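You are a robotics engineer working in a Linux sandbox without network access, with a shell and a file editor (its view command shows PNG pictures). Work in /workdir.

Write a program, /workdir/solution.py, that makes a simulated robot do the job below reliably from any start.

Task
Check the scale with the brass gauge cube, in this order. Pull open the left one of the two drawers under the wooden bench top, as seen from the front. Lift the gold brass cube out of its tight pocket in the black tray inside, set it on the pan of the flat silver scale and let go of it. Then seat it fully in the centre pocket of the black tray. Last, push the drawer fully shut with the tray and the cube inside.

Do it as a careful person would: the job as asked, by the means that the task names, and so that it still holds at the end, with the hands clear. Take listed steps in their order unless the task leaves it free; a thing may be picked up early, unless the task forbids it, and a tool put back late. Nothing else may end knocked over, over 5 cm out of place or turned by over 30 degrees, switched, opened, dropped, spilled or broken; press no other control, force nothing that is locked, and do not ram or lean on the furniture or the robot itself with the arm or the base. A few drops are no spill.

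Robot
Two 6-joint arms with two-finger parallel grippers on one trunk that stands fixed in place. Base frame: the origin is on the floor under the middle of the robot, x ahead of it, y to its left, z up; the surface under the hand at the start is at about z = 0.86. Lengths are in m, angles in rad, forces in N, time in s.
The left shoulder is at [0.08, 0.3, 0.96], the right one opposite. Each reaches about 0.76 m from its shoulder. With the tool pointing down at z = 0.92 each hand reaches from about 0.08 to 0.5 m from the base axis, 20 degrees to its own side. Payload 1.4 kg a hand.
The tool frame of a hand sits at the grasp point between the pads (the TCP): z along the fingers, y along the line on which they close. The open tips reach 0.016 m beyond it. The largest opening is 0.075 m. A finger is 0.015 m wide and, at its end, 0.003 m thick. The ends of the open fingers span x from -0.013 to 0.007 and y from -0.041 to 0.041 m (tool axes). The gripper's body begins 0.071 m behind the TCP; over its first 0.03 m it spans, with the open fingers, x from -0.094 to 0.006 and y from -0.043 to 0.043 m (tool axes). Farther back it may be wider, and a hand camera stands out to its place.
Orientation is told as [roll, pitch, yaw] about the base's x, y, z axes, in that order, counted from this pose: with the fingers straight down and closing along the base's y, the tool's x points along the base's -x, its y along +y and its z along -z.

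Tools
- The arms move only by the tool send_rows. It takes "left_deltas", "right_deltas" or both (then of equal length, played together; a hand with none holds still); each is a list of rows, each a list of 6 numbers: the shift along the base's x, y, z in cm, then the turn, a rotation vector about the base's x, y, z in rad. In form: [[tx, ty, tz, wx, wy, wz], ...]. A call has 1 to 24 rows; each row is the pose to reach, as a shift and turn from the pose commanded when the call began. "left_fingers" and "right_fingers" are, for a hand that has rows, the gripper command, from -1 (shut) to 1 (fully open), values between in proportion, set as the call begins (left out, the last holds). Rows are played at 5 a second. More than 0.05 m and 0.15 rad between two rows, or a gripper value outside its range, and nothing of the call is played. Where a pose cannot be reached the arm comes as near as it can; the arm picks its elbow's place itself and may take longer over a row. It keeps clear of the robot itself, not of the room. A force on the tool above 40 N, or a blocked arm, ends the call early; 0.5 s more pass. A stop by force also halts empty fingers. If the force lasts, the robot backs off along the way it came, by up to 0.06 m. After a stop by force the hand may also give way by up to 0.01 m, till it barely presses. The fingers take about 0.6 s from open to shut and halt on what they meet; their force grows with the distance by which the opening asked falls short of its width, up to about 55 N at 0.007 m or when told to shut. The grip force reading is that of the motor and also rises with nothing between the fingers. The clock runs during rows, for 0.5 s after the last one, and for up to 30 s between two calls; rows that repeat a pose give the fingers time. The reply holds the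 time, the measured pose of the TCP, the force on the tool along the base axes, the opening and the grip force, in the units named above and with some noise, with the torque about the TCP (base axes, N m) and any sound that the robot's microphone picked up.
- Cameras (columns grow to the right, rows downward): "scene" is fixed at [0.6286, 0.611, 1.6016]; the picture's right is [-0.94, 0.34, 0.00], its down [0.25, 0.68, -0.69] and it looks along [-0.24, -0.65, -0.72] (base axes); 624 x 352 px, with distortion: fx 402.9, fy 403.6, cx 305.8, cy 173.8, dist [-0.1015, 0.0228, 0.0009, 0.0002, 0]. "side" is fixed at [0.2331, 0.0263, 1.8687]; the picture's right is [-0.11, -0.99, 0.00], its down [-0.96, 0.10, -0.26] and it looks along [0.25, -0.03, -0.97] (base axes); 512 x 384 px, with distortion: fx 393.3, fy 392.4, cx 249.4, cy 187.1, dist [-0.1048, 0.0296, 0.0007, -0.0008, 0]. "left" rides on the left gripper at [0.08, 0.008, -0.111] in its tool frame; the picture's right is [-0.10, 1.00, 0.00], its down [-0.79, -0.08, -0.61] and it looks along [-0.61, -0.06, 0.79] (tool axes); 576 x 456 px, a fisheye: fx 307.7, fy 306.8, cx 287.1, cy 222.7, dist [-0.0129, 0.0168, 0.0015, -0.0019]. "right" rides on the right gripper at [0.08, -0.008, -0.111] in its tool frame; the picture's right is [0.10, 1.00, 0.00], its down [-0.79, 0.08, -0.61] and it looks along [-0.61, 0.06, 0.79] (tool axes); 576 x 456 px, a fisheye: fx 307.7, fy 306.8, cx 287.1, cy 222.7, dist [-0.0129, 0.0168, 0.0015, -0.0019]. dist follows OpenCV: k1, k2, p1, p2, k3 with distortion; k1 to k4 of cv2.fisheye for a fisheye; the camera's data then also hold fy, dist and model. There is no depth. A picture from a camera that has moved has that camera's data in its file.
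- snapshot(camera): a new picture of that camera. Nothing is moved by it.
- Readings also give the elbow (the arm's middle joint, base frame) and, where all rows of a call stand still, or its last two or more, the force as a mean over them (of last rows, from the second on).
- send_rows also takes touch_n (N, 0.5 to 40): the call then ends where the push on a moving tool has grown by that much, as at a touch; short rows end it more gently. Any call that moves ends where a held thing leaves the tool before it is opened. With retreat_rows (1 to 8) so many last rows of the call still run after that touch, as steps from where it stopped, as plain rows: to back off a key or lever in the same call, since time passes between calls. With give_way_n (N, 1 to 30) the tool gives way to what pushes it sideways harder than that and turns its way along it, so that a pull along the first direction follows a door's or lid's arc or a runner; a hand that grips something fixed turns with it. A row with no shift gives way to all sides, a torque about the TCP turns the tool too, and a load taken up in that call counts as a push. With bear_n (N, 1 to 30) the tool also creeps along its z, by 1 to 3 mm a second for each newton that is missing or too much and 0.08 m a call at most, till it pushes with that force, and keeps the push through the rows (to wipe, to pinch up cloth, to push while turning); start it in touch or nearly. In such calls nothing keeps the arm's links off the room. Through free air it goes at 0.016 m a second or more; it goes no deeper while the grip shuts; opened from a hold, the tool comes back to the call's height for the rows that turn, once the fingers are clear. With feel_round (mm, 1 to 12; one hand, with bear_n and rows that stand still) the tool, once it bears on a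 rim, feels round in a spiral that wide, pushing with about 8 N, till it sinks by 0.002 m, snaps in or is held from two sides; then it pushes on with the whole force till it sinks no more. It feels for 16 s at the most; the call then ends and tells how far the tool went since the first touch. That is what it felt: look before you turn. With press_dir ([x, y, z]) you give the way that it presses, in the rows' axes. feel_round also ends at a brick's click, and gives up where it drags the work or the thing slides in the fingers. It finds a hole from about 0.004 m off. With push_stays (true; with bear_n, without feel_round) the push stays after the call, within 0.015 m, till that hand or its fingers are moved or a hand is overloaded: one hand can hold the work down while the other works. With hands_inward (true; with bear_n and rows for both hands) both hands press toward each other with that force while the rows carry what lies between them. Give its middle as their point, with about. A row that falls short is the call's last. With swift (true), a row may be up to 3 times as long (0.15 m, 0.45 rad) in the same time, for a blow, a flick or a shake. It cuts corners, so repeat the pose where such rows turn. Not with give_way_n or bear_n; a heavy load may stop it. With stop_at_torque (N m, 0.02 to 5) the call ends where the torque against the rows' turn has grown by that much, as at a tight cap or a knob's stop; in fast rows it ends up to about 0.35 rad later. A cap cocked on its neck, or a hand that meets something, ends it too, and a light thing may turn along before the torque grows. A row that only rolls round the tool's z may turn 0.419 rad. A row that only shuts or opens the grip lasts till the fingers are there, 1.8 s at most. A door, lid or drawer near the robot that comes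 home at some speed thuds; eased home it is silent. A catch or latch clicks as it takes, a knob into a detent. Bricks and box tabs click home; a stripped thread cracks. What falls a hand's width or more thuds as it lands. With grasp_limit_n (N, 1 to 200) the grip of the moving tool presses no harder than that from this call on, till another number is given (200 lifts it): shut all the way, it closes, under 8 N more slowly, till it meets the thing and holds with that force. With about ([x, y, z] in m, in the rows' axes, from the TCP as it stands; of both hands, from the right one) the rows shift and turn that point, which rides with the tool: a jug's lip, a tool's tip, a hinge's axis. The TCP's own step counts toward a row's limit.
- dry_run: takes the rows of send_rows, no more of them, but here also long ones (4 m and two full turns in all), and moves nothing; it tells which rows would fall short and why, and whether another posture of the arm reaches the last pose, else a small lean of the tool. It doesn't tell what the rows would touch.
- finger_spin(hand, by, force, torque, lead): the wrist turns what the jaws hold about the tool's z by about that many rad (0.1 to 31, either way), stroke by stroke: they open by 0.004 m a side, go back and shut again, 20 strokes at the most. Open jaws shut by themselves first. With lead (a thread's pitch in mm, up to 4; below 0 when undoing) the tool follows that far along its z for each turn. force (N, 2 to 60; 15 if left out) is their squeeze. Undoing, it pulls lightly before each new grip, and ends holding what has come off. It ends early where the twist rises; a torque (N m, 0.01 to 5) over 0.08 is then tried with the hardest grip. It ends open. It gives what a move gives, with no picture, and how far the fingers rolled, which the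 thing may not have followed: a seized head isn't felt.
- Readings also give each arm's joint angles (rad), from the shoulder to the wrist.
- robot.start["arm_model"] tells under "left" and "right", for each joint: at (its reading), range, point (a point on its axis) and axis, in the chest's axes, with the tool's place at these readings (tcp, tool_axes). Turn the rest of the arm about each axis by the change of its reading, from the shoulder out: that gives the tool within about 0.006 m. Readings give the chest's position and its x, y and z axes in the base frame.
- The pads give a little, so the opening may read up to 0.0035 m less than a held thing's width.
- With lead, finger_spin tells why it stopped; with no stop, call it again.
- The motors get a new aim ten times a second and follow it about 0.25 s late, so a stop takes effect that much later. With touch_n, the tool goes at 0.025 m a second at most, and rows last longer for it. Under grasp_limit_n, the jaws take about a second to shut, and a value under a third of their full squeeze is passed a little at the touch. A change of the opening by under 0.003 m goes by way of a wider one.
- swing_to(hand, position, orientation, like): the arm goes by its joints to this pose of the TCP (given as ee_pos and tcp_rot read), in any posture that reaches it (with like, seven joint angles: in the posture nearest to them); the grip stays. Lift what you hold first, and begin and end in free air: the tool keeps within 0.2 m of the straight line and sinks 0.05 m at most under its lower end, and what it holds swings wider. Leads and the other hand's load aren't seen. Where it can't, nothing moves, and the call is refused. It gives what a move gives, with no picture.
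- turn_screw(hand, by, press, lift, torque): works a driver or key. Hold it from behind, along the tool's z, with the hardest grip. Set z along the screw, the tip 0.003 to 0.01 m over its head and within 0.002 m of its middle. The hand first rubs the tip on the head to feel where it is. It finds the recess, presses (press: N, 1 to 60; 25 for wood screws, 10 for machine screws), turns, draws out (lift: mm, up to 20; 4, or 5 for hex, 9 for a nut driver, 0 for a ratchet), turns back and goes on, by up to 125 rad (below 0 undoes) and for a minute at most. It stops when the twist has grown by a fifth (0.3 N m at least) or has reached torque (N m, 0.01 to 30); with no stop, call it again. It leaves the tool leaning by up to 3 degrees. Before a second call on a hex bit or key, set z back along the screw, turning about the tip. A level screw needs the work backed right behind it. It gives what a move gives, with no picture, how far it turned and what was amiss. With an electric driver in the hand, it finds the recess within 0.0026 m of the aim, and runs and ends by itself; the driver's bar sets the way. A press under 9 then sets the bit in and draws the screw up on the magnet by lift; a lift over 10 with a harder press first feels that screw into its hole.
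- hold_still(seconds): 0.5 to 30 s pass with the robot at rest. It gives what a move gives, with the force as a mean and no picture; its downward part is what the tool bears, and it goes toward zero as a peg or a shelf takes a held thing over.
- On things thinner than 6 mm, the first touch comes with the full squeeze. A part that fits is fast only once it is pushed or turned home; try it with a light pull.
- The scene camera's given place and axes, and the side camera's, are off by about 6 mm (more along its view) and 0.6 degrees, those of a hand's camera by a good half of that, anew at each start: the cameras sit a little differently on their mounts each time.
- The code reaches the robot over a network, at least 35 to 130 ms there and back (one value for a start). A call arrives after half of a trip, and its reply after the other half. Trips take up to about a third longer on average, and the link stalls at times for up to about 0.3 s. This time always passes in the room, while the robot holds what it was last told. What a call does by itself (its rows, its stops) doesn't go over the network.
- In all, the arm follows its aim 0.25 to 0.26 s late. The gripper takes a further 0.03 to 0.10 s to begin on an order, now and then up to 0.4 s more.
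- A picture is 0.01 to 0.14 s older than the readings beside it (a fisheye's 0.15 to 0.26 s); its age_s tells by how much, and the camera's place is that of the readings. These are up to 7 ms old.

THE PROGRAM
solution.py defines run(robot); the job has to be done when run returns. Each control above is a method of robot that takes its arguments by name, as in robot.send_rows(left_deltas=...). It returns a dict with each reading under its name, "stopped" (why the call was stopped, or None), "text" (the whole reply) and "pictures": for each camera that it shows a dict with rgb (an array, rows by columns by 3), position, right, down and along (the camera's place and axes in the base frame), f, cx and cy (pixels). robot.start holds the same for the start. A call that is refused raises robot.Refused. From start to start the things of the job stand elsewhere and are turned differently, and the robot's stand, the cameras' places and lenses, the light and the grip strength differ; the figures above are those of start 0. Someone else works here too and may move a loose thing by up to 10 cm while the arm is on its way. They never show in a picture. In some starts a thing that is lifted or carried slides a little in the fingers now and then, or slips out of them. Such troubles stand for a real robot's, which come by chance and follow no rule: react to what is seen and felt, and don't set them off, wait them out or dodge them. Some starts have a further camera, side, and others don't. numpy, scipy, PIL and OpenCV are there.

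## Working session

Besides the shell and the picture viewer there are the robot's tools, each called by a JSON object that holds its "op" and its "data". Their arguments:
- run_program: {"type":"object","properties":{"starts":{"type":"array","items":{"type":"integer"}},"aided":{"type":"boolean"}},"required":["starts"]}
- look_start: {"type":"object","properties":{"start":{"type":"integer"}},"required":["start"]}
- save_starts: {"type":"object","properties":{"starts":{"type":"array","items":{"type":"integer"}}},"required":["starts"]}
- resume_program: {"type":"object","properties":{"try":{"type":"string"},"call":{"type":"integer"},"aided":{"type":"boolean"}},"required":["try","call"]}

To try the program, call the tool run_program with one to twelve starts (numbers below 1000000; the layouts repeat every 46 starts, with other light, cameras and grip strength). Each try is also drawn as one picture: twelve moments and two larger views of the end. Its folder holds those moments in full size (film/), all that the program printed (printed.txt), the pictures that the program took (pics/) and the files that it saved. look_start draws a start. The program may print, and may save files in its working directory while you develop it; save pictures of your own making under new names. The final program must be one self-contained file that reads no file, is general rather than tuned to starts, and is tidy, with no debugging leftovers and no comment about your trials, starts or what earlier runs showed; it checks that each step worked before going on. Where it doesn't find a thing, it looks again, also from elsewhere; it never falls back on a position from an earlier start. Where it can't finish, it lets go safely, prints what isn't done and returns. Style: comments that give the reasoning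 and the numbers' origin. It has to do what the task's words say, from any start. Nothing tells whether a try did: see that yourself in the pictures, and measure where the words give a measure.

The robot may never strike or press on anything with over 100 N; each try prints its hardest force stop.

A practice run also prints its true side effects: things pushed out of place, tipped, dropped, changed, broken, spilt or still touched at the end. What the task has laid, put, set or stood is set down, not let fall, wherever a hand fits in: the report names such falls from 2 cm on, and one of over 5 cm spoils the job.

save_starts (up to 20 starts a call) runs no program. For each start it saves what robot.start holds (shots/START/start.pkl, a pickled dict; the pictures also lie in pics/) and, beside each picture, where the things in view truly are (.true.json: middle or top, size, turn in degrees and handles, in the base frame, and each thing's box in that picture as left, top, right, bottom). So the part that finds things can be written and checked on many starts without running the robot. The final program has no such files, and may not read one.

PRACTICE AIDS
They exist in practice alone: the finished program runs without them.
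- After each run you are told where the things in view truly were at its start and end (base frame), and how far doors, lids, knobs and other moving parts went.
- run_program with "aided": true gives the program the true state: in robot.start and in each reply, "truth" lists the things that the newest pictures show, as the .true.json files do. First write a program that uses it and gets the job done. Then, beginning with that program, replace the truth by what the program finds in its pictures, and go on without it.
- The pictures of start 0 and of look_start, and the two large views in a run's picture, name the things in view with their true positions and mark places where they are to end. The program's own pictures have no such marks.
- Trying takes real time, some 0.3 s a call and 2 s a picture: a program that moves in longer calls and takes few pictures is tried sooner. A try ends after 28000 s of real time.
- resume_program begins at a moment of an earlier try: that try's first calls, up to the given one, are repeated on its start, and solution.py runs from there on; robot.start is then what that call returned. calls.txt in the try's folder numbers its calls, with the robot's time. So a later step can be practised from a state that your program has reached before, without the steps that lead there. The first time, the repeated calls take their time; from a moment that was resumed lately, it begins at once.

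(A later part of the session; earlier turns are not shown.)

```bash
cd /workdir && cat src/10_geometry.py src/20_world.py src/30_vision.py src/35_finding.py | head -c 29000
```

```text
"""Check the scale with the brass gauge cube: open the left drawer, set the cube on the
scale's pan, seat it in the tray's centre pocket, and shut the drawer.

The arms' readings are off by far more than the pocket's play, so the hands' cameras steer all
fine work.  Known outlines (bench front, handle, tray, scale, cube) are fitted to each picture,
and the arm's reckoning is set right by them.  Each step is checked by sight, grip or sound,
and is taken up again from a fresh look if the cube slips or a thing has been moved.
"""

import copy
import itertools
import time
from typing import NamedTuple

import cv2
import numpy as np
from scipy.spatial.transform import Rotation

# ---------------------------------------------------------------------------
# Poses
# ---------------------------------------------------------------------------

DEG = np.pi / 180
FORWARD, LEFTWARD, UP = np.eye(3)
TOOL_DOWN = np.diag([-1.0, 1.0, -1.0])  # the tool's axes at roll = pitch = yaw = 0


def about(axis, angle):
    """Rotation matrices about axis 0, 1 or 2, for one angle or an array of them."""
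    angle = np.asarray(angle, float)
    i, j = (axis + 1) % 3, (axis + 2) % 3
    R = np.zeros(angle.shape + (3, 3))
    R[..., axis, axis] = 1
    R[..., i, i] = R[..., j, j] = np.cos(angle)
    R[..., j, i] = np.sin(angle)
    R[..., i, j] = -np.sin(angle)
    return R


def turn(vector):
    return Rotation.from_rotvec(np.array(vector, float)).as_matrix()


def turn_vector(R):
    return Rotation.from_matrix(R).as_rotvec()


def unit(vectors):
    return vectors / np.maximum(np.linalg.norm(vectors, axis=-1, keepdims=True), 1e-12)


def wrapped(angle, period=2 * np.pi):
    return (angle + period / 2) % period - period / 2


class Pose(NamedTuple):
    """A frame: its origin p, and its axes as the columns of R."""
    p: np.ndarray
    R: np.ndarray

    def place(self, points):
        return np.asarray(points, float) @ self.R.T + self.p

    def local(self, points):
        return (np.asarray(points, float) - self.p) @ self.R

    def __matmul__(self, other):
        return Pose(self.place(other.p), self.R @ other.R)

    def inverse(self):
        return Pose(-self.p @ self.R, self.R.T)

    def shifted(self, by):
        return Pose(self.p + by, self.R)

    @property
    def yaw(self):
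        return np.arctan2(self.R[1, 0] - self.R[0, 1], self.R[0, 0] + self.R[1, 1])


def upright(p, yaw=0.0):
    return Pose(np.array(p, float), about(2, yaw))


ORIGIN = upright((0, 0, 0))


def pivoted(point, R):
    """The motion that turns by R about this point."""
    return Pose(point - R @ point, R)


def pointing(yaw, tilt):
    """Tool axes with the fingers tilted from straight down toward the heading yaw.
    The jaws close level, and the hand's camera hangs on the side opposite the heading."""
    return about(2, yaw) @ about(1, -np.asarray(tilt)) @ TOOL_DOWN


def corners(low, high):
    return np.array(list(itertools.product(*zip(low, high))), float)


# ---------------------------------------------------------------------------
# Measured sizes of the things (m).  Where they stand is always found in the pictures.
# ---------------------------------------------------------------------------

# The bench's frame lies on the floor under the middle of the shut left handle:
# x runs into the bench, y to the left as seen from the front.
BENCH_TOP, SLAB_BOTTOM = 0.86, 0.825
BENCH_EDGE = -0.016                     # the top overhangs the handle by this much
BENCH_LEFT_END = 0.446
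HANDLE_HEIGHT, HANDLE_LENGTH = 0.758, 0.128
PANEL_FRONT, PANEL_BACK = 0.037, 0.055  # the two faces of the drawer's front panel
PANEL_BOTTOM, PANEL_TOP = 0.70, 0.815
RAIL_FRONT, RAIL_BOTTOM = 0.067, 0.68   # the frame's rail under the drawers
DRAWER_HALF_WIDTH = 0.33                # to the inner faces of its side walls
DRAWER_FLOOR, WALL_TOP = 0.707, 0.795
DRAWER_TRAVEL = 0.445

CUBE, CUBE_ROUNDING = 0.025, 0.001
CUBE_DARK_RIM = 0.0003                  # so much of its rounded edges does not show as gold
# The tray's frame lies in the middle of its top face; it has 3 x 3 pockets.
TRAY_SIDE, TRAY_THICKNESS = 0.136, 0.011
POCKET_PITCH, POCKET_SIDE, POCKET_DEPTH = 0.042, 0.028, 0.003
TRAY_TOP = DRAWER_FLOOR + TRAY_THICKNESS
# The scale's frame lies in the middle of its top face, with x away from the display.
SCALE_SIZE, SCALE_TOP, SCALE_PLATE = (0.22, 0.17), 0.878, 0.004
PAN_MIDDLE, PAN_SIZE = np.array([0.018, 0.0, 0.0]), np.array([0.146, 0.14])


# ---------------------------------------------------------------------------
# Pictures
# ---------------------------------------------------------------------------

# The corners of one finger in the tool's frame, with y counted from its pad.
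FINGER = np.array([[0.007, 0, 0.016], [-0.013, 0, 0.016], [0.007, 0.003, 0.016],
                   [-0.013, 0.003, 0.016], [0.007, 0.022, -0.045], [-0.032, 0, -0.014],
                   [0.007, 0, -0.058], [0.007, 0.022, -0.058], [-0.09, 0, -0.038],
                   [-0.09, 0.022, -0.038]])


class View:
    """One picture, with the place of its camera and of the tool that carries that.  These
    start out as the robot reckons them; for a fixed camera the base stands for the tool."""

    def __init__(self, picture, tool=ORIGIN, gap=None):
        self.tool = tool
        self.eye = np.array(picture["position"], float)
        self.axes = np.array([picture[name] for name in ("right", "down", "along")], float)
        self.focal = np.array([picture["f"], picture.get("fy", picture["f"])])
        self.middle = np.array([picture["cx"], picture["cy"]])
        self.dist = np.r_[picture.get("dist", []), np.zeros(5)][:5]
        self.fisheye = picture.get("model") == "fisheye"
        rgb = cv2.GaussianBlur(picture["rgb"].astype(np.float32), (0, 0), 0.6)
        self.free = np.pad(np.ones((rgb.shape[0] - 6, rgb.shape[1] - 6), np.float32), 3)
        if self.fisheye:  # the lens leaves the picture's corners black
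            rows, columns = np.indices(self.free.shape)
            self.free[np.hypot(columns - self.middle[0], rows - self.middle[1]) > 315] = 0
        # Over a quarter of any picture is grey (gripper, drawer, floor): that shows its cast.
        red, _, blue = rgb[self.free > 0].T + 1
        cast = np.sqrt(np.percentile(red / blue, 25))
        self.rgb = rgb * np.float32([1 / cast, 1, cast])
        red, green, blue = np.moveaxis(self.rgb, -1, 0)
        # Shadows scale a picture, so edges are weighed by ratios: the log of the
        # brightness, and the share of red over blue (0 for grey, 0.2 for wood).
        self.light = np.log((red + green + blue) / 3 + 8)
        self.warmth = (red - blue) / (red + blue + 16)
        self.wood = np.log(np.maximum(red - blue, 0) + 25)
        self.whole = self.free.copy()
        if gap is not None:
            for side in (1, -1):
                self.hide(tool.place((FINGER + [0, gap / 2, 0]) * [1, side, 1]))
            self.hide(tool.place(corners((-0.094, -0.06, -0.11), (0.007, 0.06, -0.055))))

    def refer_to(self, frame):
        """From now on, tell this view in another frame (which is given in the present one)."""
        self.eye, self.axes = frame.local(self.eye), self.axes @ frame.R
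        self.tool = frame.inverse() @ self.tool

    def project(self, points):
        x, y, z = np.moveaxis((np.asarray(points, float) - self.eye) @ self.axes.T, -1, 0)
        k = self.dist
        if self.fisheye:
            radius = np.maximum(np.hypot(x, y), 1e-9)
            angle = np.arctan2(radius, z)
            s = angle * (1 + np.polyval([k[3], k[2], k[1], k[0], 0], angle ** 2)) / radius
            flat, ahead = np.stack([x * s, y * s], -1), angle < 1.7
        else:
            x, y = x / np.maximum(z, 1e-3), y / np.maximum(z, 1e-3)
            r2 = x * x + y * y
            s = 1 + np.polyval([k[4], k[1], k[0], 0], r2)
            flat = np.stack([x * s + 2 * k[2] * x * y + k[3] * (r2 + 2 * x * x),
                             y * s + 2 * k[3] * x * y + k[2] * (r2 + 2 * y * y)], -1)
            ahead = (z > 0.01) & (r2 < 2.5)
        return np.where(ahead[..., None], flat * self.focal + self.middle, -1000.0)

    def ray(self, pixel):
        K = np.array([[self.focal[0], 0, self.middle[0]], [0, self.focal[1], self.middle[1]],
                      [0, 0, 1]])
        pixel = np.array(pixel, float).reshape(1, 1, 2)
        flat = (cv2.fisheye.undistortPoints(pixel, K, self.dist[:4]) if self.fisheye
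                else cv2.undistortPoints(pixel, K, self.dist))
        return unit(np.r_[flat.ravel(), 1] @ self.axes)

    def covers(self, points):
        return sample(self.whole, self.project(np.atleast_2d(points))).min() > 0

    def hide(self, solid, rim=6):
        """Mark what lies behind a convex solid as unusable; the rim (px) allows for
        the camera's seat on its mount."""
        mix = np.linspace(0, 1, 6)[:, None, None, None]  # a fisheye bends the edges
        pixels = self.project(mix * solid + (1 - mix) * solid[:, None]).reshape(-1, 2)
        pixels = pixels[pixels[:, 0] > -1000].round().astype(np.int32)
        if len(pixels):
            hull = cv2.convexHull(pixels)
            cv2.fillConvexPoly(self.free, hull, 0)
            cv2.polylines(self.free, [hull], True, 0, 2 * rim + 1)


def sample(image, pixels):
    """The image's values at an array of (column, row) pairs; zero outside it."""
    grid = np.asarray(pixels, np.float32).reshape(len(pixels), -1, 2)
    values = cv2.remap(image, grid, None, cv2.INTER_LINEAR)
    return values.reshape(pixels.shape[:-1] + image.shape[2:])


def find_rectangle(view, image, step, size, guess, span, yaws, cell=0.002):
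    """Search the level plane through guess for a rectangle that is lower in image than its
    surroundings, by about step.  Gives its pose and the share of its outline that shows."""
    half = np.round(np.array(size) / 2 / cell).astype(int)
    strip, count = 4, int(span / cell)
    x, y = [np.arange(-n, n + 1) * cell for n in half + count + strip]
    grid = np.stack(np.broadcast_arrays(x[:, None], y, 0.0), -1)
    best = (guess, 0.0)
    for yaw in yaws:
        frame = upright(guess.p, guess.yaw + yaw)
        pixels = view.project(frame.place(grid))
        values, free = sample(image, pixels), sample(view.free, pixels)
        score = 0
        for axis, side in itertools.product((0, 1), (1, -1)):
            out, back = (np.roll(values, -s * side * strip // 2, axis) for s in (1, -1))
            rise = np.clip((out - back) / step, -0.5, 1)
            rise *= np.roll(free, strip // 2, axis) * np.roll(free, -strip // 2, axis)
            length = 2 * half[1 - axis] + 1
            along = cv2.blur(rise, (length, 3) if axis == 0 else (3, length))
            score = score + np.roll(along, -side * half[axis], axis) / 4
        inner = tuple(slice(n + strip, -n - strip) for n in half)
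        at = np.unravel_index(np.argmax(score[inner]), score[inner].shape)
        if score[inner][at] > best[1]:
            best = (Pose(frame.place(grid[inner][at]), frame.R), float(score[inner][at]))
    return best


def edge(start, end, rising, step, count, layer=0):
    """Rows of (point, direction, the way in which the image rises across it, usual rise,
    layer of the image in which it shows)."""
    start, end = np.array(start, float), np.array(end, float)
    points = start + (np.arange(count)[:, None] + 0.5) / count * (end - start)
    return np.c_[points, np.tile(np.r_[unit(end - start), rising, step, layer], (count, 1))]


def edge_profiles(view, image, usable, edges, pose, reach):
    """For each edge point in view: how clear an edge (0 to 1) lies at each half pixel across
    it, out to reach, and how many pixels it moves across by a shift and a turn of the model."""
    points, usual, layers = edges[:, :3], edges[:, 9:10], edges[:, 10].astype(int)
    pixels = view.project(pose.place(points))
    nudged = view.project(pose.place(points[:, None] + 1e-4 * np.eye(3)))
    jacobian = (nudged - pixels[:, None]) / 1e-4
    along, rising = (np.einsum("nk,nkp->np", edges[:, k:k + 3], jacobian) for k in (3, 6))
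    along = unit(along)
    across = unit(rising - along * np.sum(rising * along, -1, keepdims=True))
    line = pixels[:, None] + np.arange(-reach - 1, reach + 1.01, 0.5)[:, None] * across[:, None]
    profile = sample(image, line + along[:, None]) + sample(image, line - along[:, None])
    profile = np.atleast_3d(profile)[np.arange(len(edges)), :, layers]
    free = sample(usable, line) > 0.99
    rise = np.maximum(profile[:, 4:] - profile[:, :-4], 0) * free[:, 4:] * free[:, :-4] / 2
    seen, slopes = free[:, 2 * reach + 2], np.einsum("nkp,np->nk", jacobian, across)
    # The ratio keeps a harsh edge from outweighing faint ones, and leaves each peak in place.
    clear = np.float32(rise / (rise + usual / 2))
    return clear[seen], np.c_[slopes, np.cross(points, slopes)][seen]


def fit_edges(view, image, edges_from, guess, shift, lean, reach, usable=None):
    """Move a model from guess until its edges lie on the picture's.  shift and lean say how
    far off the guess may be, per axis of the model, and reach how far that is in pixels.
    A swarm of poses is scattered ever less widely over ever less blurred edges, and the best
    are kept.  Gives the pose and its support, the share of its edge points that show."""
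    spread = np.r_[np.broadcast_to(shift, 3), np.broadcast_to(lean, 3)]
    random, swarm = np.random.default_rng(0), np.zeros((40, 6))
    for blur in np.geomspace(reach / 4, 0.15, 18):
        change = swarm[0]
        pose = guess @ Pose(change[:3], turn(change[3:]))
        clear, slopes = edge_profiles(view, image, view.free if usable is None else usable,
                                      edges_from(pose.local(view.eye)), pose, reach)
        if len(clear) < 15:
            return guess, 0.0
        width = 2 * int(blur) + 1
        table = cv2.blur(cv2.dilate(clear, np.ones((1, width))), (width, 1))
        stiffness = slopes.T @ slopes / len(slopes) / blur ** 2 + np.diag(spread ** -2.0)
        steps = random.multivariate_normal(np.zeros(6), np.linalg.inv(stiffness), (20, 40))
        swarm = (swarm + steps * np.linspace(0, 1.5, 20)[:, None, None]).reshape(-1, 6)
        columns = 2 * ((swarm - change) @ slopes.T + reach)
        cells = np.stack(np.broadcast_arrays(columns, np.arange(len(clear))), -1)
        scores = sample(table, cells).mean(1)
        swarm = swarm[np.argsort(0.002 * np.sum((swarm / spread) ** 2, 1) - scores)[:40]]
    change = swarm.mean(0)
    return guess @ Pose(change[:3], turn(change[3:])), float(np.mean(clear[:, 2 * reach] > 0.4))


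def slide_edges(view, image, edges, shifts, yaws=(0.0,), width=0.002, pivot=None):
    """Try a model at each shift, and at each yaw about pivot or the tool.  Gives the pose at which
    its edges show best, and how well, from 0 to 1; edges mostly out of view count for less."""
    best = (ORIGIN, 0.0)
    for yaw in yaws:
        frame = pivoted(view.tool.p if pivot is None else pivot, about(2, yaw))
        points = edges[:, :3] + shifts[:, None]
        high, low = (view.project(frame.place(points + sign * width * edges[:, 6:9]))
                     for sign in (1, -1))
        seen = sample(view.free, high) * sample(view.free, low)
        rise = np.tanh((sample(image, high) - sample(image, low)) / edges[:, 9])
        scores = np.sum(rise * seen, 1) / np.maximum(seen.sum(1), len(edges) / 3)
        if scores.max() > best[1]:
            best = (frame @ upright(shifts[np.argmax(scores)]), float(scores.max()))
    return best


SIDES = [(np.array([x, y, 0.0]), np.array([-y, x, 0.0]))
         for x, y in ((1, 0), (0, 1), (-1, 0), (0, -1))]  # (outward, along) of a square


def tray_outline(eye):
    """The dark tray against the lighter floor.  Its sides and its pockets' walls are darker
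    still, where they face the eye; from above, the pockets' other rims show as faint lines."""
    edges, half, pixel = [], TRAY_SIDE / 2, np.linalg.norm(eye) / 300  # the focal length is 307 px
    for out, along in SIDES:
        def add(middle, reach, *rest):
            edges.append(edge(middle - along * reach, middle + along * reach, *rest))

        add(out * half, half, -out if eye @ out > half else out, 0.15, 20)
        if eye @ out > half:
            add(out * half - TRAY_THICKNESS * UP, half, out, 0.15, 20)
        for row, column in itertools.product((-1, 0, 1), repeat=2):
            rim = POCKET_PITCH * np.array([row, column, 0]) - out * POCKET_SIDE / 2
            if POCKET_DEPTH * unit(eye - rim) @ out > pixel:
                add(rim - POCKET_DEPTH * UP, 0.45 * POCKET_SIDE, out, 0.15, 4)
                add(rim, 0.45 * POCKET_SIDE, -out, 0.15, 4)
            elif unit(eye)[2] > 0.6:
                for rising in (out, -out):
                    add(rim + pixel * rising, 0.45 * POCKET_SIDE, rising, 0.04, 2)
    return np.vstack(edges)


def scale_outline(eye):
    """The grey plate against the wood, without its rounded corners."""
    edges, half = [], np.r_[np.array(SCALE_SIZE) / 2, 0]
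    for out, along in SIDES:
        middle = out * half - UP * SCALE_PLATE * (eye @ out > abs(out @ half))
        reach = along * (abs(along @ half) - 0.02)
        edges.append(edge(middle - reach, middle + reach, out, 0.05, 24))
    return np.vstack(edges)


def gold_patches(view):
    """Middles and areas (px) of the patches that have the colour of brass: both red and
    green far above blue.  On this measure wood stays under 0.22 and brass is over 0.35."""
    red, green, blue = np.moveaxis(view.rgb, -1, 0)
    gold = (np.minimum(red, 1.1 * green) - blue) / (red + blue + 16) * (red > 0.97 * green)
    count, labels, stats, _ = cv2.connectedComponentsWithStats((gold > 0.27).astype(np.uint8))
    patches = []
    for label in np.flatnonzero(stats[1:, cv2.CC_STAT_AREA] >= 12) + 1:
        # A glint bleaches part of a face, so take the patch's convex hull.
        hull = cv2.convexHull(cv2.findNonZero((labels == label).astype(np.uint8)))
        moments = cv2.moments(hull)
        if moments["m00"] > 0:
            patches.append((np.array([moments["m10"], moments["m01"]]) / moments["m00"],
                            moments["m00"] + cv2.arcLength(hull, True) / 2))
    return patches


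def fit_cube(view, guess, shift, lean):
    """Fit the cube's outline, and the creases between its faces, to the picture."""
    red, green, blue = np.moveaxis(view.rgb, -1, 0)
    radius = np.linalg.norm(view.project(guess.p + CUBE * view.axes[0]) - view.project(guess.p))
    angles = np.linspace(0, 2 * np.pi, 60)
    ring = view.project(guess.p) + 1.1 * radius * np.c_[np.cos(angles), np.sin(angles)]
    # Linear in the colours, so that blur does not shift its edges, and at most zero on the
    # background.  A face that mirrors a lamp turns white, and counts by its brightness.
    warmth = max(np.percentile(sample(view.warmth, ring), 85), 0.1)
    gold = np.maximum(red - blue - warmth * (red + blue),
                      0.6 * (green - 1.6 * np.percentile(sample(green, ring), 80)))
    normals = np.vstack([np.eye(3), -np.eye(3)])
    top = np.argmax(normals @ guess.R[2])

    def cube_edges(eye):
        facing = np.sum(unit(eye - normals * CUBE / 2) * normals, 1)
        edges = []
        for a, b in itertools.permutations(range(6), 2):
            along, out = np.cross(normals[a], normals[b]), normals[a] + normals[b]
            if facing[a] < 0 or not along.any():
                continue
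            axis, half = out * (CUBE / 2 - CUBE_ROUNDING - CUBE_DARK_RIM), along * CUBE * 0.42
            if facing[b] < 0:
                sideways = unit(np.cross(eye - axis, along))
                middle = axis + CUBE_ROUNDING * sideways * np.sign(sideways @ out)
                edges.append(edge(middle - half, middle + half, -out, 12, 8))
            elif a == top and min(facing[a], facing[b]) > 0.2:
                # The lamps glint along the top's rounded edges, above the duller sides.
                middle = out * (CUBE / 2 - CUBE_DARK_RIM)
                edges.append(edge(middle - half, middle + half, normals[a] - normals[b], 30, 8, 1))
        return np.vstack(edges)

    return fit_edges(view, np.dstack([gold, green]), cube_edges, guess, shift, lean,
                     int(0.4 * radius) + 3, view.whole)


# ---------------------------------------------------------------------------
# Finding the things.  Poses go in and come out in the frame that the view is told in.
# ---------------------------------------------------------------------------

def find_flat(view, image, step, size, outline, guess, span):
    """Fit a flat thing that lies at guess, or within span of it: (pose, support)."""
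    # A hand's camera is up to some centimetres and degrees off its reckoned pose.
    starts = [guess] + [find_rectangle(view, image, step, size, guess.shifted(rise * UP), span,
                                       np.arange(-40, 46, 10) * DEG, max(size) / 70)[0]
                        for rise in (-0.025, 0, 0.025) if span]
    reach = int(np.clip(0.025 * view.focal[0] / np.linalg.norm(guess.p - view.eye), 8, 48))
    fits = [fit_edges(view, image, outline, start, 0.015 if span else 0.008, 3 * DEG, reach)
            for start in starts]

    def merit(fit):
        """Other lines may match too, but as a rule at a wrong height, aslant, or elsewhere."""
        shift, axes = guess.inverse() @ fit[0]
        return (fit[1] - 4 * abs(shift[2]) - np.linalg.norm(axes[:2, 2])
                - 0.12 * (np.linalg.norm(shift[:2]) > 0.025))

    return max(fits, key=merit)


def find_tray(view, guess, span):
    """The cubes in it hide up to a third of its edges."""
    pose, support = find_flat(view, view.light, 0.25, [TRAY_SIDE] * 2, tray_outline, guess, span)
    return pose if support > 0.6 else None


def find_scale(view, guess, span):
    """Other things on the bench may match three of its sides, so nearly all must show."""
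    # Blue things are cooler than the wood too, and must not pass for the grey plate.
    image = np.where(cv2.erode(view.warmth, np.ones((5, 5))) < -0.18, np.float32(0.3), view.warmth)
    pose, support = find_flat(view, image, 0.12, SCALE_SIZE, scale_outline, guess, span)
    return pose if support > 0.85 else None


def find_cube(view, guess, span, lean, yaws=(0,)):
    """Look for the cube within span of guess, and turned from it by about lean, per axis,
    around one of yaws (degrees).  Its range comes from its apparent size, to about 2 %."""
    best, up = (None, 0.6), guess.R[:, 2]
    for pixel, area in gold_patches(view):
        ray = view.ray(pixel)
        way = up if ray @ up < -0.3 else ray  # a flat view cannot be ranged by the height
        reach = (guess.p - view.eye) @ way / (ray @ way)
        middle = view.eye + reach * ray
        face = (view.focal[0] * CUBE / reach) ** 2
        if reach < 0 or np.linalg.norm(middle - guess.p) > span or not 0.15 < area / face < 3:
            continue
        for yaw in yaws:
            cube, support = fit_cube(view, Pose(middle, guess.R @ about(2, yaw * DEG)),
                                     0.06 * reach, lean)
            # Other yellow things fit only at a range that puts them at the wrong height.
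            if support > best[1] and abs((cube.p - guess.p) @ up) < 0.04:
                best = (cube, support)
    return best[0]


def is_seated(views, place):
    """Whether the cube sits flat in the pocket, where its pose would be place, by views from
    two sides.  With one edge on the rim it would lean by at least 7 degrees; it can lie flat
    on the rim only if it is far off the pocket, or turned by over 10 degrees."""
    ways, leans = [], []
    for view in views:
        cube = find_cube(view, place, 0.025, 6 * DEG)
        if cube is None:
            return False
        sight = unit(cube.p - view.eye)
        if (np.linalg.norm(np.cross(cube.p - place.p, sight)) > 0.004
                or abs(wrapped(cube.yaw - place.yaw, np.pi / 2)) > 9 * DEG):
            return False
        # A lean across the line of sight shows to a degree, one along it only to three; and
        # since the rim hides its foot, the cube seems to lean toward the camera by 1.5 degrees.
        along = unit(sight * [1, 1, 0])
        ways += [along / 3, np.cross(UP, along)]
        leans += [way @ (cube.R[:, 2] + 1.5 * DEG * along) for way in ways[-2:]]
    return np.linalg.norm(np.linalg.lstsq(ways, leans, rcond=None)[0]) < 3.8 * DEG


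def squared(pose, like):
    """The one of a square thing's four poses that is turned least from like."""
    quarters = np.round((like.inverse() @ pose).yaw / (np.pi / 2))
    return Pose(pose.p, pose.R @ about(2, -quarters * np.pi / 2))


# Finding the bench.  Each of these refers the view to the bench's frame, as far as it can.

SHIFTS = np.arange(-0.04, 0.041, 0.002)[:, None]


def register_level(view, seen, height):
    """By a thing that was seen with this pose, but is known to lie level at this height."""
    level = pivoted(view.tool.p, seen.R @ about(2, -seen.yaw))
    view.refer_to(level @ upright((level.local(seen.p)[2] - height) * UP))


def register_top(view, least):
    """By the front edge of the wooden top, if at least this share of it shows."""
    height = SLAB_BOTTOM if view.eye[0] < BENCH_EDGE else BENCH_TOP
    slab = edge((BENCH_EDGE, -0.4, height), (BENCH_EDGE, 0.4, height), (1, 0, 1), 0.08, 80)
    pose, score = slide_edges(view, view.warmth, slab, SHIFTS * FORWARD,
                              np.arange(-5, 5.1, 0.5) * DEG)
    if score > least:
        view.refer_to(pose)


def register_walls(view, opening):
    """By the open drawer's side walls: their inner faces are darker than tops and floor."""
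    front, walls = PANEL_BACK - opening + 0.03, []
    for side in (1, -1):
        y = side * DRAWER_HALF_WIDTH
        walls += [edge((front, y, WALL_TOP), (-0.04, y, WALL_TOP), (0, side, 0), 0.1, 30),
                  edge((front, y, DRAWER_FLOOR), (-0.04, y, DRAWER_FLOOR), (0, -side, 0), 0.1, 30)]
    pose, score = slide_edges(view, view.light, np.vstack(walls), SHIFTS * LEFTWARD)
    if score > 0.4:
        view.refer_to(pose)
```

```bash
cd /workdir && cat src/36_bench.py src/40_arm.py src/50_room.py | head -c 29000
```

```text
def register_roughly(view):
    """By the longest edge of wood that faces the robot, for a view told in the base frame.
    Gives the bench's frame, whose origin is not yet at the handle; or None."""
    tool = view.tool
    slab = edge((BENCH_EDGE, -0.7, 0.843), (BENCH_EDGE, 0.7, 0.843), (1, 0, 0.5), 0.25, 70)
    ahead = np.arange(0.25, 0.95, 0.01)[:, None] * FORWARD
    bench, score = slide_edges(view, view.wood, slab, ahead, np.arange(-80, 81, 2) * DEG,
                               0.02, ORIGIN.p)
    if score < 0.3:
        return None
    view.refer_to(bench)
    register_top(view, 0.2)
    return tool @ view.tool.inverse()


def register_left_end(view):
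    """By the front of the top and that front's left end.  Tells whether they show."""
    view.refer_to(upright(view.eye * LEFTWARD))
    slab = edge((BENCH_EDGE, -0.6, SLAB_BOTTOM), (BENCH_EDGE, 0.6, SLAB_BOTTOM), UP, 0.08, 60)
    bench, score = slide_edges(view, view.warmth, slab, 3 * SHIFTS * UP,
                               np.arange(-12, 12.1, 1) * DEG, 0.008)
    along = np.arange(-1, 1, 0.005)
    pixels = view.project(bench.place(along[:, None] * LEFTWARD + [BENCH_EDGE, 0, 0.845]))
    votes = np.sign(sample(view.warmth, pixels) - 0.08) * sample(view.free, pixels)
    end = np.argmax(np.cumsum(votes))  # the split with most wood on its right and least on its left
    view.refer_to(bench @ upright((0, along[end] - BENCH_LEFT_END, 0)))
    right, left = votes[max(end - 40, 0):end], votes[end + 1:end + 13]
    return score > 0.4 and right.sum() > 25 and left.sum() < -8


def front_edges(eye):
    """The long edges of the bench's front, seen from near the handle: where the dark grey
    begins and ends, the top of the wood, and its lower corner if the underside shows."""
    def slope(line):
        return (line[1] - eye[2]) / (line[0] - eye[0])

    corner = (BENCH_EDGE, SLAB_BOTTOM, UP)
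    lines = [min((PANEL_FRONT, PANEL_BOTTOM, -UP), (RAIL_FRONT, RAIL_BOTTOM, -UP), key=slope),
             min((PANEL_FRONT, PANEL_TOP, UP), corner, key=slope)]
    if slope(corner) > slope(lines[1]) + 0.04:
        lines.append(corner)
    if eye[2] < BENCH_TOP:
        lines.append((BENCH_EDGE, BENCH_TOP, -UP))
    return np.vstack([edge((x, -0.2, z), (x, 0.2, z), rising, 0.25, 50) for x, z, rising in lines])


def register_front(view):
    """By the edges of the shut drawer's front, from near by.  Tells whether they show."""
    bright = np.percentile(view.light, 80)
    image = view.wood + np.minimum(view.light, bright)
    not_grey = np.float32((view.light > bright - 0.3) | (view.warmth > 0.08))
    panel = np.array(list(itertools.product([PANEL_FRONT], np.linspace(-0.2, 0.2, 21),
                                            (0.7, 0.715, 0.73, 0.78))))

    def astray(points):
        """The share of the panel's points that miss the dark grey.  The shelf and the floor
        below have long edges too; this tells the panel from them."""
        return np.mean(sample(not_grey * view.free, view.project(points)), -1)

    shifts = np.array(list(itertools.product(np.arange(-0.05, 0.1, 0.004), [0],
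                                             np.arange(-0.06, 0.061, 0.003))))
    shares = astray(panel + shifts[:, None])
    rough, _ = slide_edges(view, image, front_edges(view.eye), shifts[shares < shares.min() + 0.1],
                           np.arange(-6, 7, 3) * DEG, 0.003)
    middle = upright(HANDLE_HEIGHT * UP)

    def edges_from(eye):
        return front_edges(eye + middle.p) - np.r_[middle.p, np.zeros(8)]

    fits = [fit_edges(view, image, edges_from, start @ middle, (0.02, 0.001, 0.02), 3 * DEG, 48)
            for start in (ORIGIN, rough)]
    pose, merit = max(((pose @ middle.inverse(), support - astray(pose.place(panel - middle.p)))
                       for pose, support in fits), key=lambda fit: fit[1])
    view.refer_to(pose)
    return merit > 0.45


def register_handle(view, span):
    """By the handle, looked for up to span along the front.  Tells whether it shows.
    The chrome's glints and dark streaks stand out from the plain panel around it."""
    busy = abs(view.light - cv2.GaussianBlur(view.light, (0, 0), 2))
    busy = cv2.GaussianBlur(np.minimum(busy, 0.1), (0, 0), 2)
    half = HANDLE_LENGTH / 2
    bow = np.vstack([np.linspace((0, -half, 0), (0, half, 0), 24),
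                     *(np.linspace((0, y, 0), (PANEL_FRONT, y, 0), 6) for y in (-half, half))])
    beside = np.vstack([np.linspace((0, y + 0.015 * np.sign(y), 0), (0, 2 * y, 0), 12)
                        for y in (-half, half)])
    shifts = np.array(list(itertools.product([0], np.arange(-span, span, 0.003), SHIFTS[:, 0] / 2)))
    means = []
    for points in (bow, beside):
        pixels = view.project(points + shifts[:, None] + HANDLE_HEIGHT * UP)
        free = sample(view.free, pixels)
        means.append(np.sum(sample(busy, pixels) * free, 1)
                     / np.maximum(free.sum(1), 0.8 * len(points)))
    best = np.argmax(means[0] - means[1])
    view.refer_to(upright(shifts[best]))
    return means[0][best] - means[1][best] > 0.02

# ---------------------------------------------------------------------------
# The arms' build (lengths and ranges from the robot's arm model)
# ---------------------------------------------------------------------------

SIGN = {"left": 1, "right": -1}
SHOULDER = {side: np.array([0.06, 0.3 * sign, 0.96]) for side, sign in SIGN.items()}
SHOULDER_OFFSET, UPPER_ARM, WRIST_LINK = 0.02, 0.264, 0.074
FOREARM, FOREARM_CRANK = np.hypot(0.245, 0.06), np.arctan2(0.06, 0.245)
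WRIST_TO_TCP = np.array([0.044, 0, 0.1663])
# Joints: heading, lift, elbow bend, nod, sway, roll.
# With the elbow bent by under 0.3 rad, small moves take large swings of the joints and
# their friction reads as a large force; keeping that bend costs only 0.006 m of reach.
JOINT_LOW = np.array([-2.5, -1.535, 0.3, -1.535, -1.535, -2.059])
JOINT_HIGH = np.array([2.5, 2.059, 2.81, 1.535, 1.535, 2.059])
LONGEST_SPAN = (UPPER_ARM + FOREARM) * np.cos(JOINT_LOW[2] / 2)


def joints_for(side, P, R):
    """Joint angles for tool poses, and the room left: the angle to the nearest joint limit,
    where a centimetre of spare reach counts as 0.2 rad.  Negative means out of reach."""
    wrist = P - R @ WRIST_TO_TCP - SHOULDER[side]
    heading = np.arctan2(wrist[..., 1], wrist[..., 0])
    M = about(2, -heading) @ R @ TOOL_DOWN
    pitch = np.arctan2(M[..., 0, 2], M[..., 2, 2])
    sway = -np.arcsin(np.clip(M[..., 1, 2], -1, 1))
    roll = np.arctan2(M[..., 1, 0], M[..., 1, 1])
    out = np.hypot(wrist[..., 0], wrist[..., 1]) - SHOULDER_OFFSET + WRIST_LINK * np.sin(pitch)
    up = wrist[..., 2] + WRIST_LINK * np.cos(pitch)
    span = np.hypot(out, up)
    bend = np.arccos(np.clip((span ** 2 - UPPER_ARM ** 2 - FOREARM ** 2)
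                             / (2 * UPPER_ARM * FOREARM), -1, 1))
    lift = np.arctan2(out, up) - np.arctan2(FOREARM * np.sin(bend),
                                            UPPER_ARM + FOREARM * np.cos(bend))
    nod = wrapped(pitch - lift - bend - FOREARM_CRANK + np.pi)
    joints = np.stack([heading, lift, bend, nod, sway, roll], -1)
    room = np.minimum(joints - JOINT_LOW, JOINT_HIGH - joints)
    room[..., 2] = np.minimum(20 * (LONGEST_SPAN - span), JOINT_HIGH[2] - bend)
    return joints, room.min(-1)


def chain(side, joints):
    """Tool places and axes for joint angles, and points along the arm."""
    heading, lift, bend, nod, sway, roll = np.moveaxis(joints, -1, 0)
    pitch = nod + lift + bend + FOREARM_CRANK - np.pi
    plane = about(2, heading)

    def way(angle):
        return plane[..., 0] * np.sin(angle)[..., None] + UP * np.cos(angle)[..., None]

    elbow = SHOULDER[side] + SHOULDER_OFFSET * plane[..., 0] + UPPER_ARM * way(lift)
    knuckle = elbow + FOREARM * way(lift + bend)
    wrist = knuckle - WRIST_LINK * way(pitch)
    motor = wrist + 0.06 * way(pitch + np.pi / 2)
    R = plane @ about(1, pitch) @ about(0, sway) @ about(2, roll) @ TOOL_DOWN
    along = [elbow + share * (knuckle - elbow) for share in (0, 0.25, 0.5, 0.75, 1)]
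    return wrist + R @ WRIST_TO_TCP, R, np.stack(along + [wrist, motor], -2)


ARM_RADII = [0.05, 0.04, 0.04, 0.04, 0.05, 0.04, 0.04]
# Balls (x, y, z, radius) in the tool's frame that cover a finger (y from its pad; the
# first two are its tip), and the gripper's body with the camera on its stalk.
FINGER_BALLS = np.array([[0.003, 0.001, 0.012, 0.004], [-0.009, 0.001, 0.012, 0.004],
                         [-0.001, 0.005, -0.018, 0.008], [-0.026, 0.005, -0.02, 0.008],
                         [-0.004, 0.011, -0.046, 0.012], [-0.045, 0.011, -0.04, 0.012],
                         [-0.08, 0.011, -0.049, 0.012]])
BODY_BALLS = np.array([[x, y, -0.078, 0.021] for x in (-0.014, -0.074) for y in (-0.026, 0.026)]
                      + [[-0.044, 0, z, 0.031] for z in (-0.105, -0.135)]
                      + [[x, 0, -0.117, 0.012] for x in (0.0, 0.03, 0.055)]
                      + [[0.085, 0, -0.118, 0.021]])
TIPS, FINGERS = 4, 2 * len(FINGER_BALLS)  # so many of an arm's balls come first


def balls(side, joints, gap, lean):
    """Middles and radii of balls that cover the arm at these joint readings, where the
    readings lean the hand by this much."""
    P, R, arm = chain(side, joints)
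    fingers = (FINGER_BALLS + [0, gap / 2, 0, 0])[:, None] * [[1, 1, 1, 1], [1, -1, 1, 1]]
    hand = np.vstack([fingers.reshape(-1, 4), BODY_BALLS])
    middles = P[..., None, :] + hand[:, :3] @ np.swapaxes(R, -1, -2) @ lean
    return np.concatenate([middles, arm], -2), np.r_[hand[:, 3], ARM_RADII]


# ---------------------------------------------------------------------------
# Obstacles
# ---------------------------------------------------------------------------

# Boxes as (low corner, high corner).  The robot's own: shoulder beam, column and mast.
BEAM_FRONT = 0.167
TRUNK = [((-0.07, -0.425, 0.81), (BEAM_FRONT, 0.425, 0.89)),
         ((-0.07, -0.07, 0), (0.07, 0.07, 0.81)), ((-0.06, -0.03, 0.89), (0.0, 0.03, 2.0))]
# The bench: its top, what is under it, the second drawer's handle, and the tall
# instruments along its back.
BENCH = [((BENCH_EDGE, -1.2, SLAB_BOTTOM), (0.8, BENCH_LEFT_END, BENCH_TOP)),
         ((PANEL_FRONT, -1.2, 0), (0.8, BENCH_LEFT_END, SLAB_BOTTOM)),
         ((-0.006, -0.78, 0.745), (PANEL_FRONT, -0.64, 0.77)),
         ((0.28, -1.2, BENCH_TOP), (0.8, BENCH_LEFT_END, 1.4))]
DRAWER = [((PANEL_FRONT, -0.35, PANEL_BOTTOM), (PANEL_BACK, 0.35, PANEL_TOP)),
          ((PANEL_BACK, -0.34, PANEL_BOTTOM), (0.55, -DRAWER_HALF_WIDTH, WALL_TOP)),
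          ((PANEL_BACK, DRAWER_HALF_WIDTH, PANEL_BOTTOM), (0.55, 0.34, WALL_TOP)),
          ((PANEL_BACK, -0.34, PANEL_BOTTOM), (0.55, 0.34, DRAWER_FLOOR))]
HANDLE = [((-0.006, -0.07, 0.745), (PANEL_FRONT, 0.07, 0.77))]
# The tray is as high as the cubes in it, and the scale as its button.
TRAY = [((-TRAY_SIDE / 2, -TRAY_SIDE / 2, -TRAY_THICKNESS),
         (TRAY_SIDE / 2, TRAY_SIDE / 2, CUBE - POCKET_DEPTH))]
SCALE = [((-SCALE_SIZE[0] / 2, -SCALE_SIZE[1] / 2, BENCH_TOP - SCALE_TOP),
          (SCALE_SIZE[0] / 2, SCALE_SIZE[1] / 2, 0.003))]


def distance(points, boxes):
    """From each point to the nearest box; negative inside one."""
    nearest = np.inf
    for low, high in boxes:
        x, y, z = (np.maximum(a - points[..., i], points[..., i] - b)
                   for i, (a, b) in enumerate(zip(low, high)))
        outside = np.sqrt(np.maximum(x, 0) ** 2 + np.maximum(y, 0) ** 2 + np.maximum(z, 0) ** 2)
        nearest = np.minimum(nearest, outside + np.minimum(np.maximum(np.maximum(x, y), z), 0))
    return nearest


def widest_opening(bench):
    """How far the drawer can come out before its front meets the robot's shoulder beam."""
    out = np.arange(0, DRAWER_TRAVEL - 0.005, 0.005)
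    rim = np.linspace((PANEL_FRONT, -0.335, PANEL_TOP), (PANEL_FRONT, 0.335, PANEL_TOP), 15)
    free = bench.place(rim - out[:, None, None] * FORWARD)[..., 0].min(1) > BEAM_FRONT
    return out[max(np.cumprod(free).sum() - 1, 0)]


class Stand:
    """The tray or the scale: a flat thing for the cube to stand on, by which a hand also
    takes its bearings.  Its top, the cube's foot on it and the ground round it are heights."""

    def __init__(self, name, find, boxes, top, foot, ground):
        self.name, self.find, self.boxes = name, find, boxes
        self.top, self.foot, self.ground = top, foot, ground
        self.pose, self.lost = None, True

    def put(self, pose):
        self.pose, self.lost = upright([*pose.p[:2], self.top], pose.yaw), False

    def footing(self, point):
        """The height at which a cube at this point stands."""
        if self.pose is not None and distance(self.pose.local(point) * [1, 1, 0], self.boxes) < 0:
            return self.foot
        return self.ground


class Room:
    """What is known of the workplace.  Places of things are kept in the bench's frame."""

    def __init__(self):
        self.opening = 0.0
        self.tray = Stand("tray", find_tray, TRAY, TRAY_TOP, TRAY_TOP - POCKET_DEPTH, DRAWER_FLOOR)
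        self.scale = Stand("scale", find_scale, SCALE, SCALE_TOP, SCALE_TOP, BENCH_TOP)
        self.cube = None
        self.arms = []

    def stand_near(self, point):
        return self.scale if point[2] > SLAB_BOTTOM else self.tray

    def slide_to(self, opening):
        """Note a new opening of the drawer; what lies in it goes along."""
        by, self.opening = (self.opening - opening) * FORWARD, opening
        if self.tray.pose is not None:
            self.tray.pose = self.tray.pose.shifted(by)
        if self.cube is not None and self.cube.p[2] < SLAB_BOTTOM:
            self.cube = self.cube.shifted(by)

    def clearance(self, arm, joints, gap, working=False, opening=None):
        """The least distance of the arm from anything, for each set of joint angles.
        At work, the fingertips may touch, and the fingers may go between the cubes."""
        middles, radii = balls(arm.side, joints, gap, arm.lean)
        on_bench = arm.bench.local(middles)
        opening = np.asarray(self.opening if opening is None else opening)
        in_drawer = on_bench + opening[..., None, None] * FORWARD
        # The controller keeps a centimetre or so from the trunk by itself.
        found = [distance(middles, TRUNK) - 0.01, distance(on_bench, BENCH + self.clutter()),
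                 distance(in_drawer, DRAWER)]
        fine = [distance(in_drawer, HANDLE)]
        for stand, group in ((self.tray, fine), (self.scale, found)):
            if stand.pose is not None:
                group.append(distance(stand.pose.local(on_bench), stand.boxes))
        found = np.min(found, 0)
        first = FINGERS if working else 0
        found[..., first:] = np.minimum(found, np.min(fine, 0))[..., first:]
        return (found - radii)[..., TIPS if working else 0:].min(-1)

    def clutter(self):
        """Hand tools up to 0.09 m high may lie on the top, except right beside the scale."""
        spans = [(-1.2, BENCH_LEFT_END)]
        if self.scale.pose is not None:
            middle = self.scale.pose.p[1]
            spans = [(-1.2, middle - 0.22), (middle + 0.33, BENCH_LEFT_END)]
        return [((0.0, low, BENCH_TOP), (0.8, high, BENCH_TOP + 0.09)) for low, high in spans]

    def in_sight(self, eye, points):
        """Whether points show from eye, past the drawer's rim and the edge of the top."""
        def at(height):
            share = (height - points[..., 2:]) / np.maximum((eye - points)[..., 2:], 1e-3)
            return points + np.clip(share, 0, 1) * (eye - points)

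        return (points[..., 2] > SLAB_BOTTOM) | (
            (at(PANEL_TOP)[..., 0] > PANEL_BACK - self.opening)
            & (abs(at(WALL_TOP)[..., 1]) < DRAWER_HALF_WIDTH)
            & (np.maximum(at(SLAB_BOTTOM), at(BENCH_TOP))[..., 0] < BENCH_EDGE))

    def open_spots(self):
        """Places all over the drawer's floor and the front of the top, 0.04 m apart."""
        return np.array(
            [(x, y, DRAWER_FLOOR) for x in np.arange(PANEL_BACK - self.opening + 0.02, 0.08, 0.04)
             for y in np.arange(-0.3, 0.31, 0.04)]
            + [(x, y, BENCH_TOP) for x in np.arange(0, 0.25, 0.04)
               for y in np.arange(-0.5, 0.31, 0.04)])

    def overhang(self, points):
        """How far points lie outside the ground plan of the open drawer and the top behind it."""
        side = DRAWER_HALF_WIDTH - 0.04
        plan = [((PANEL_BACK - self.opening + 0.04, -side, 0), (0.8, side, 2)),
                ((BENCH_EDGE + 0.04, -1.2, 0), (0.8, side, 2))]
        return np.maximum(distance(points, plan), 0)
```

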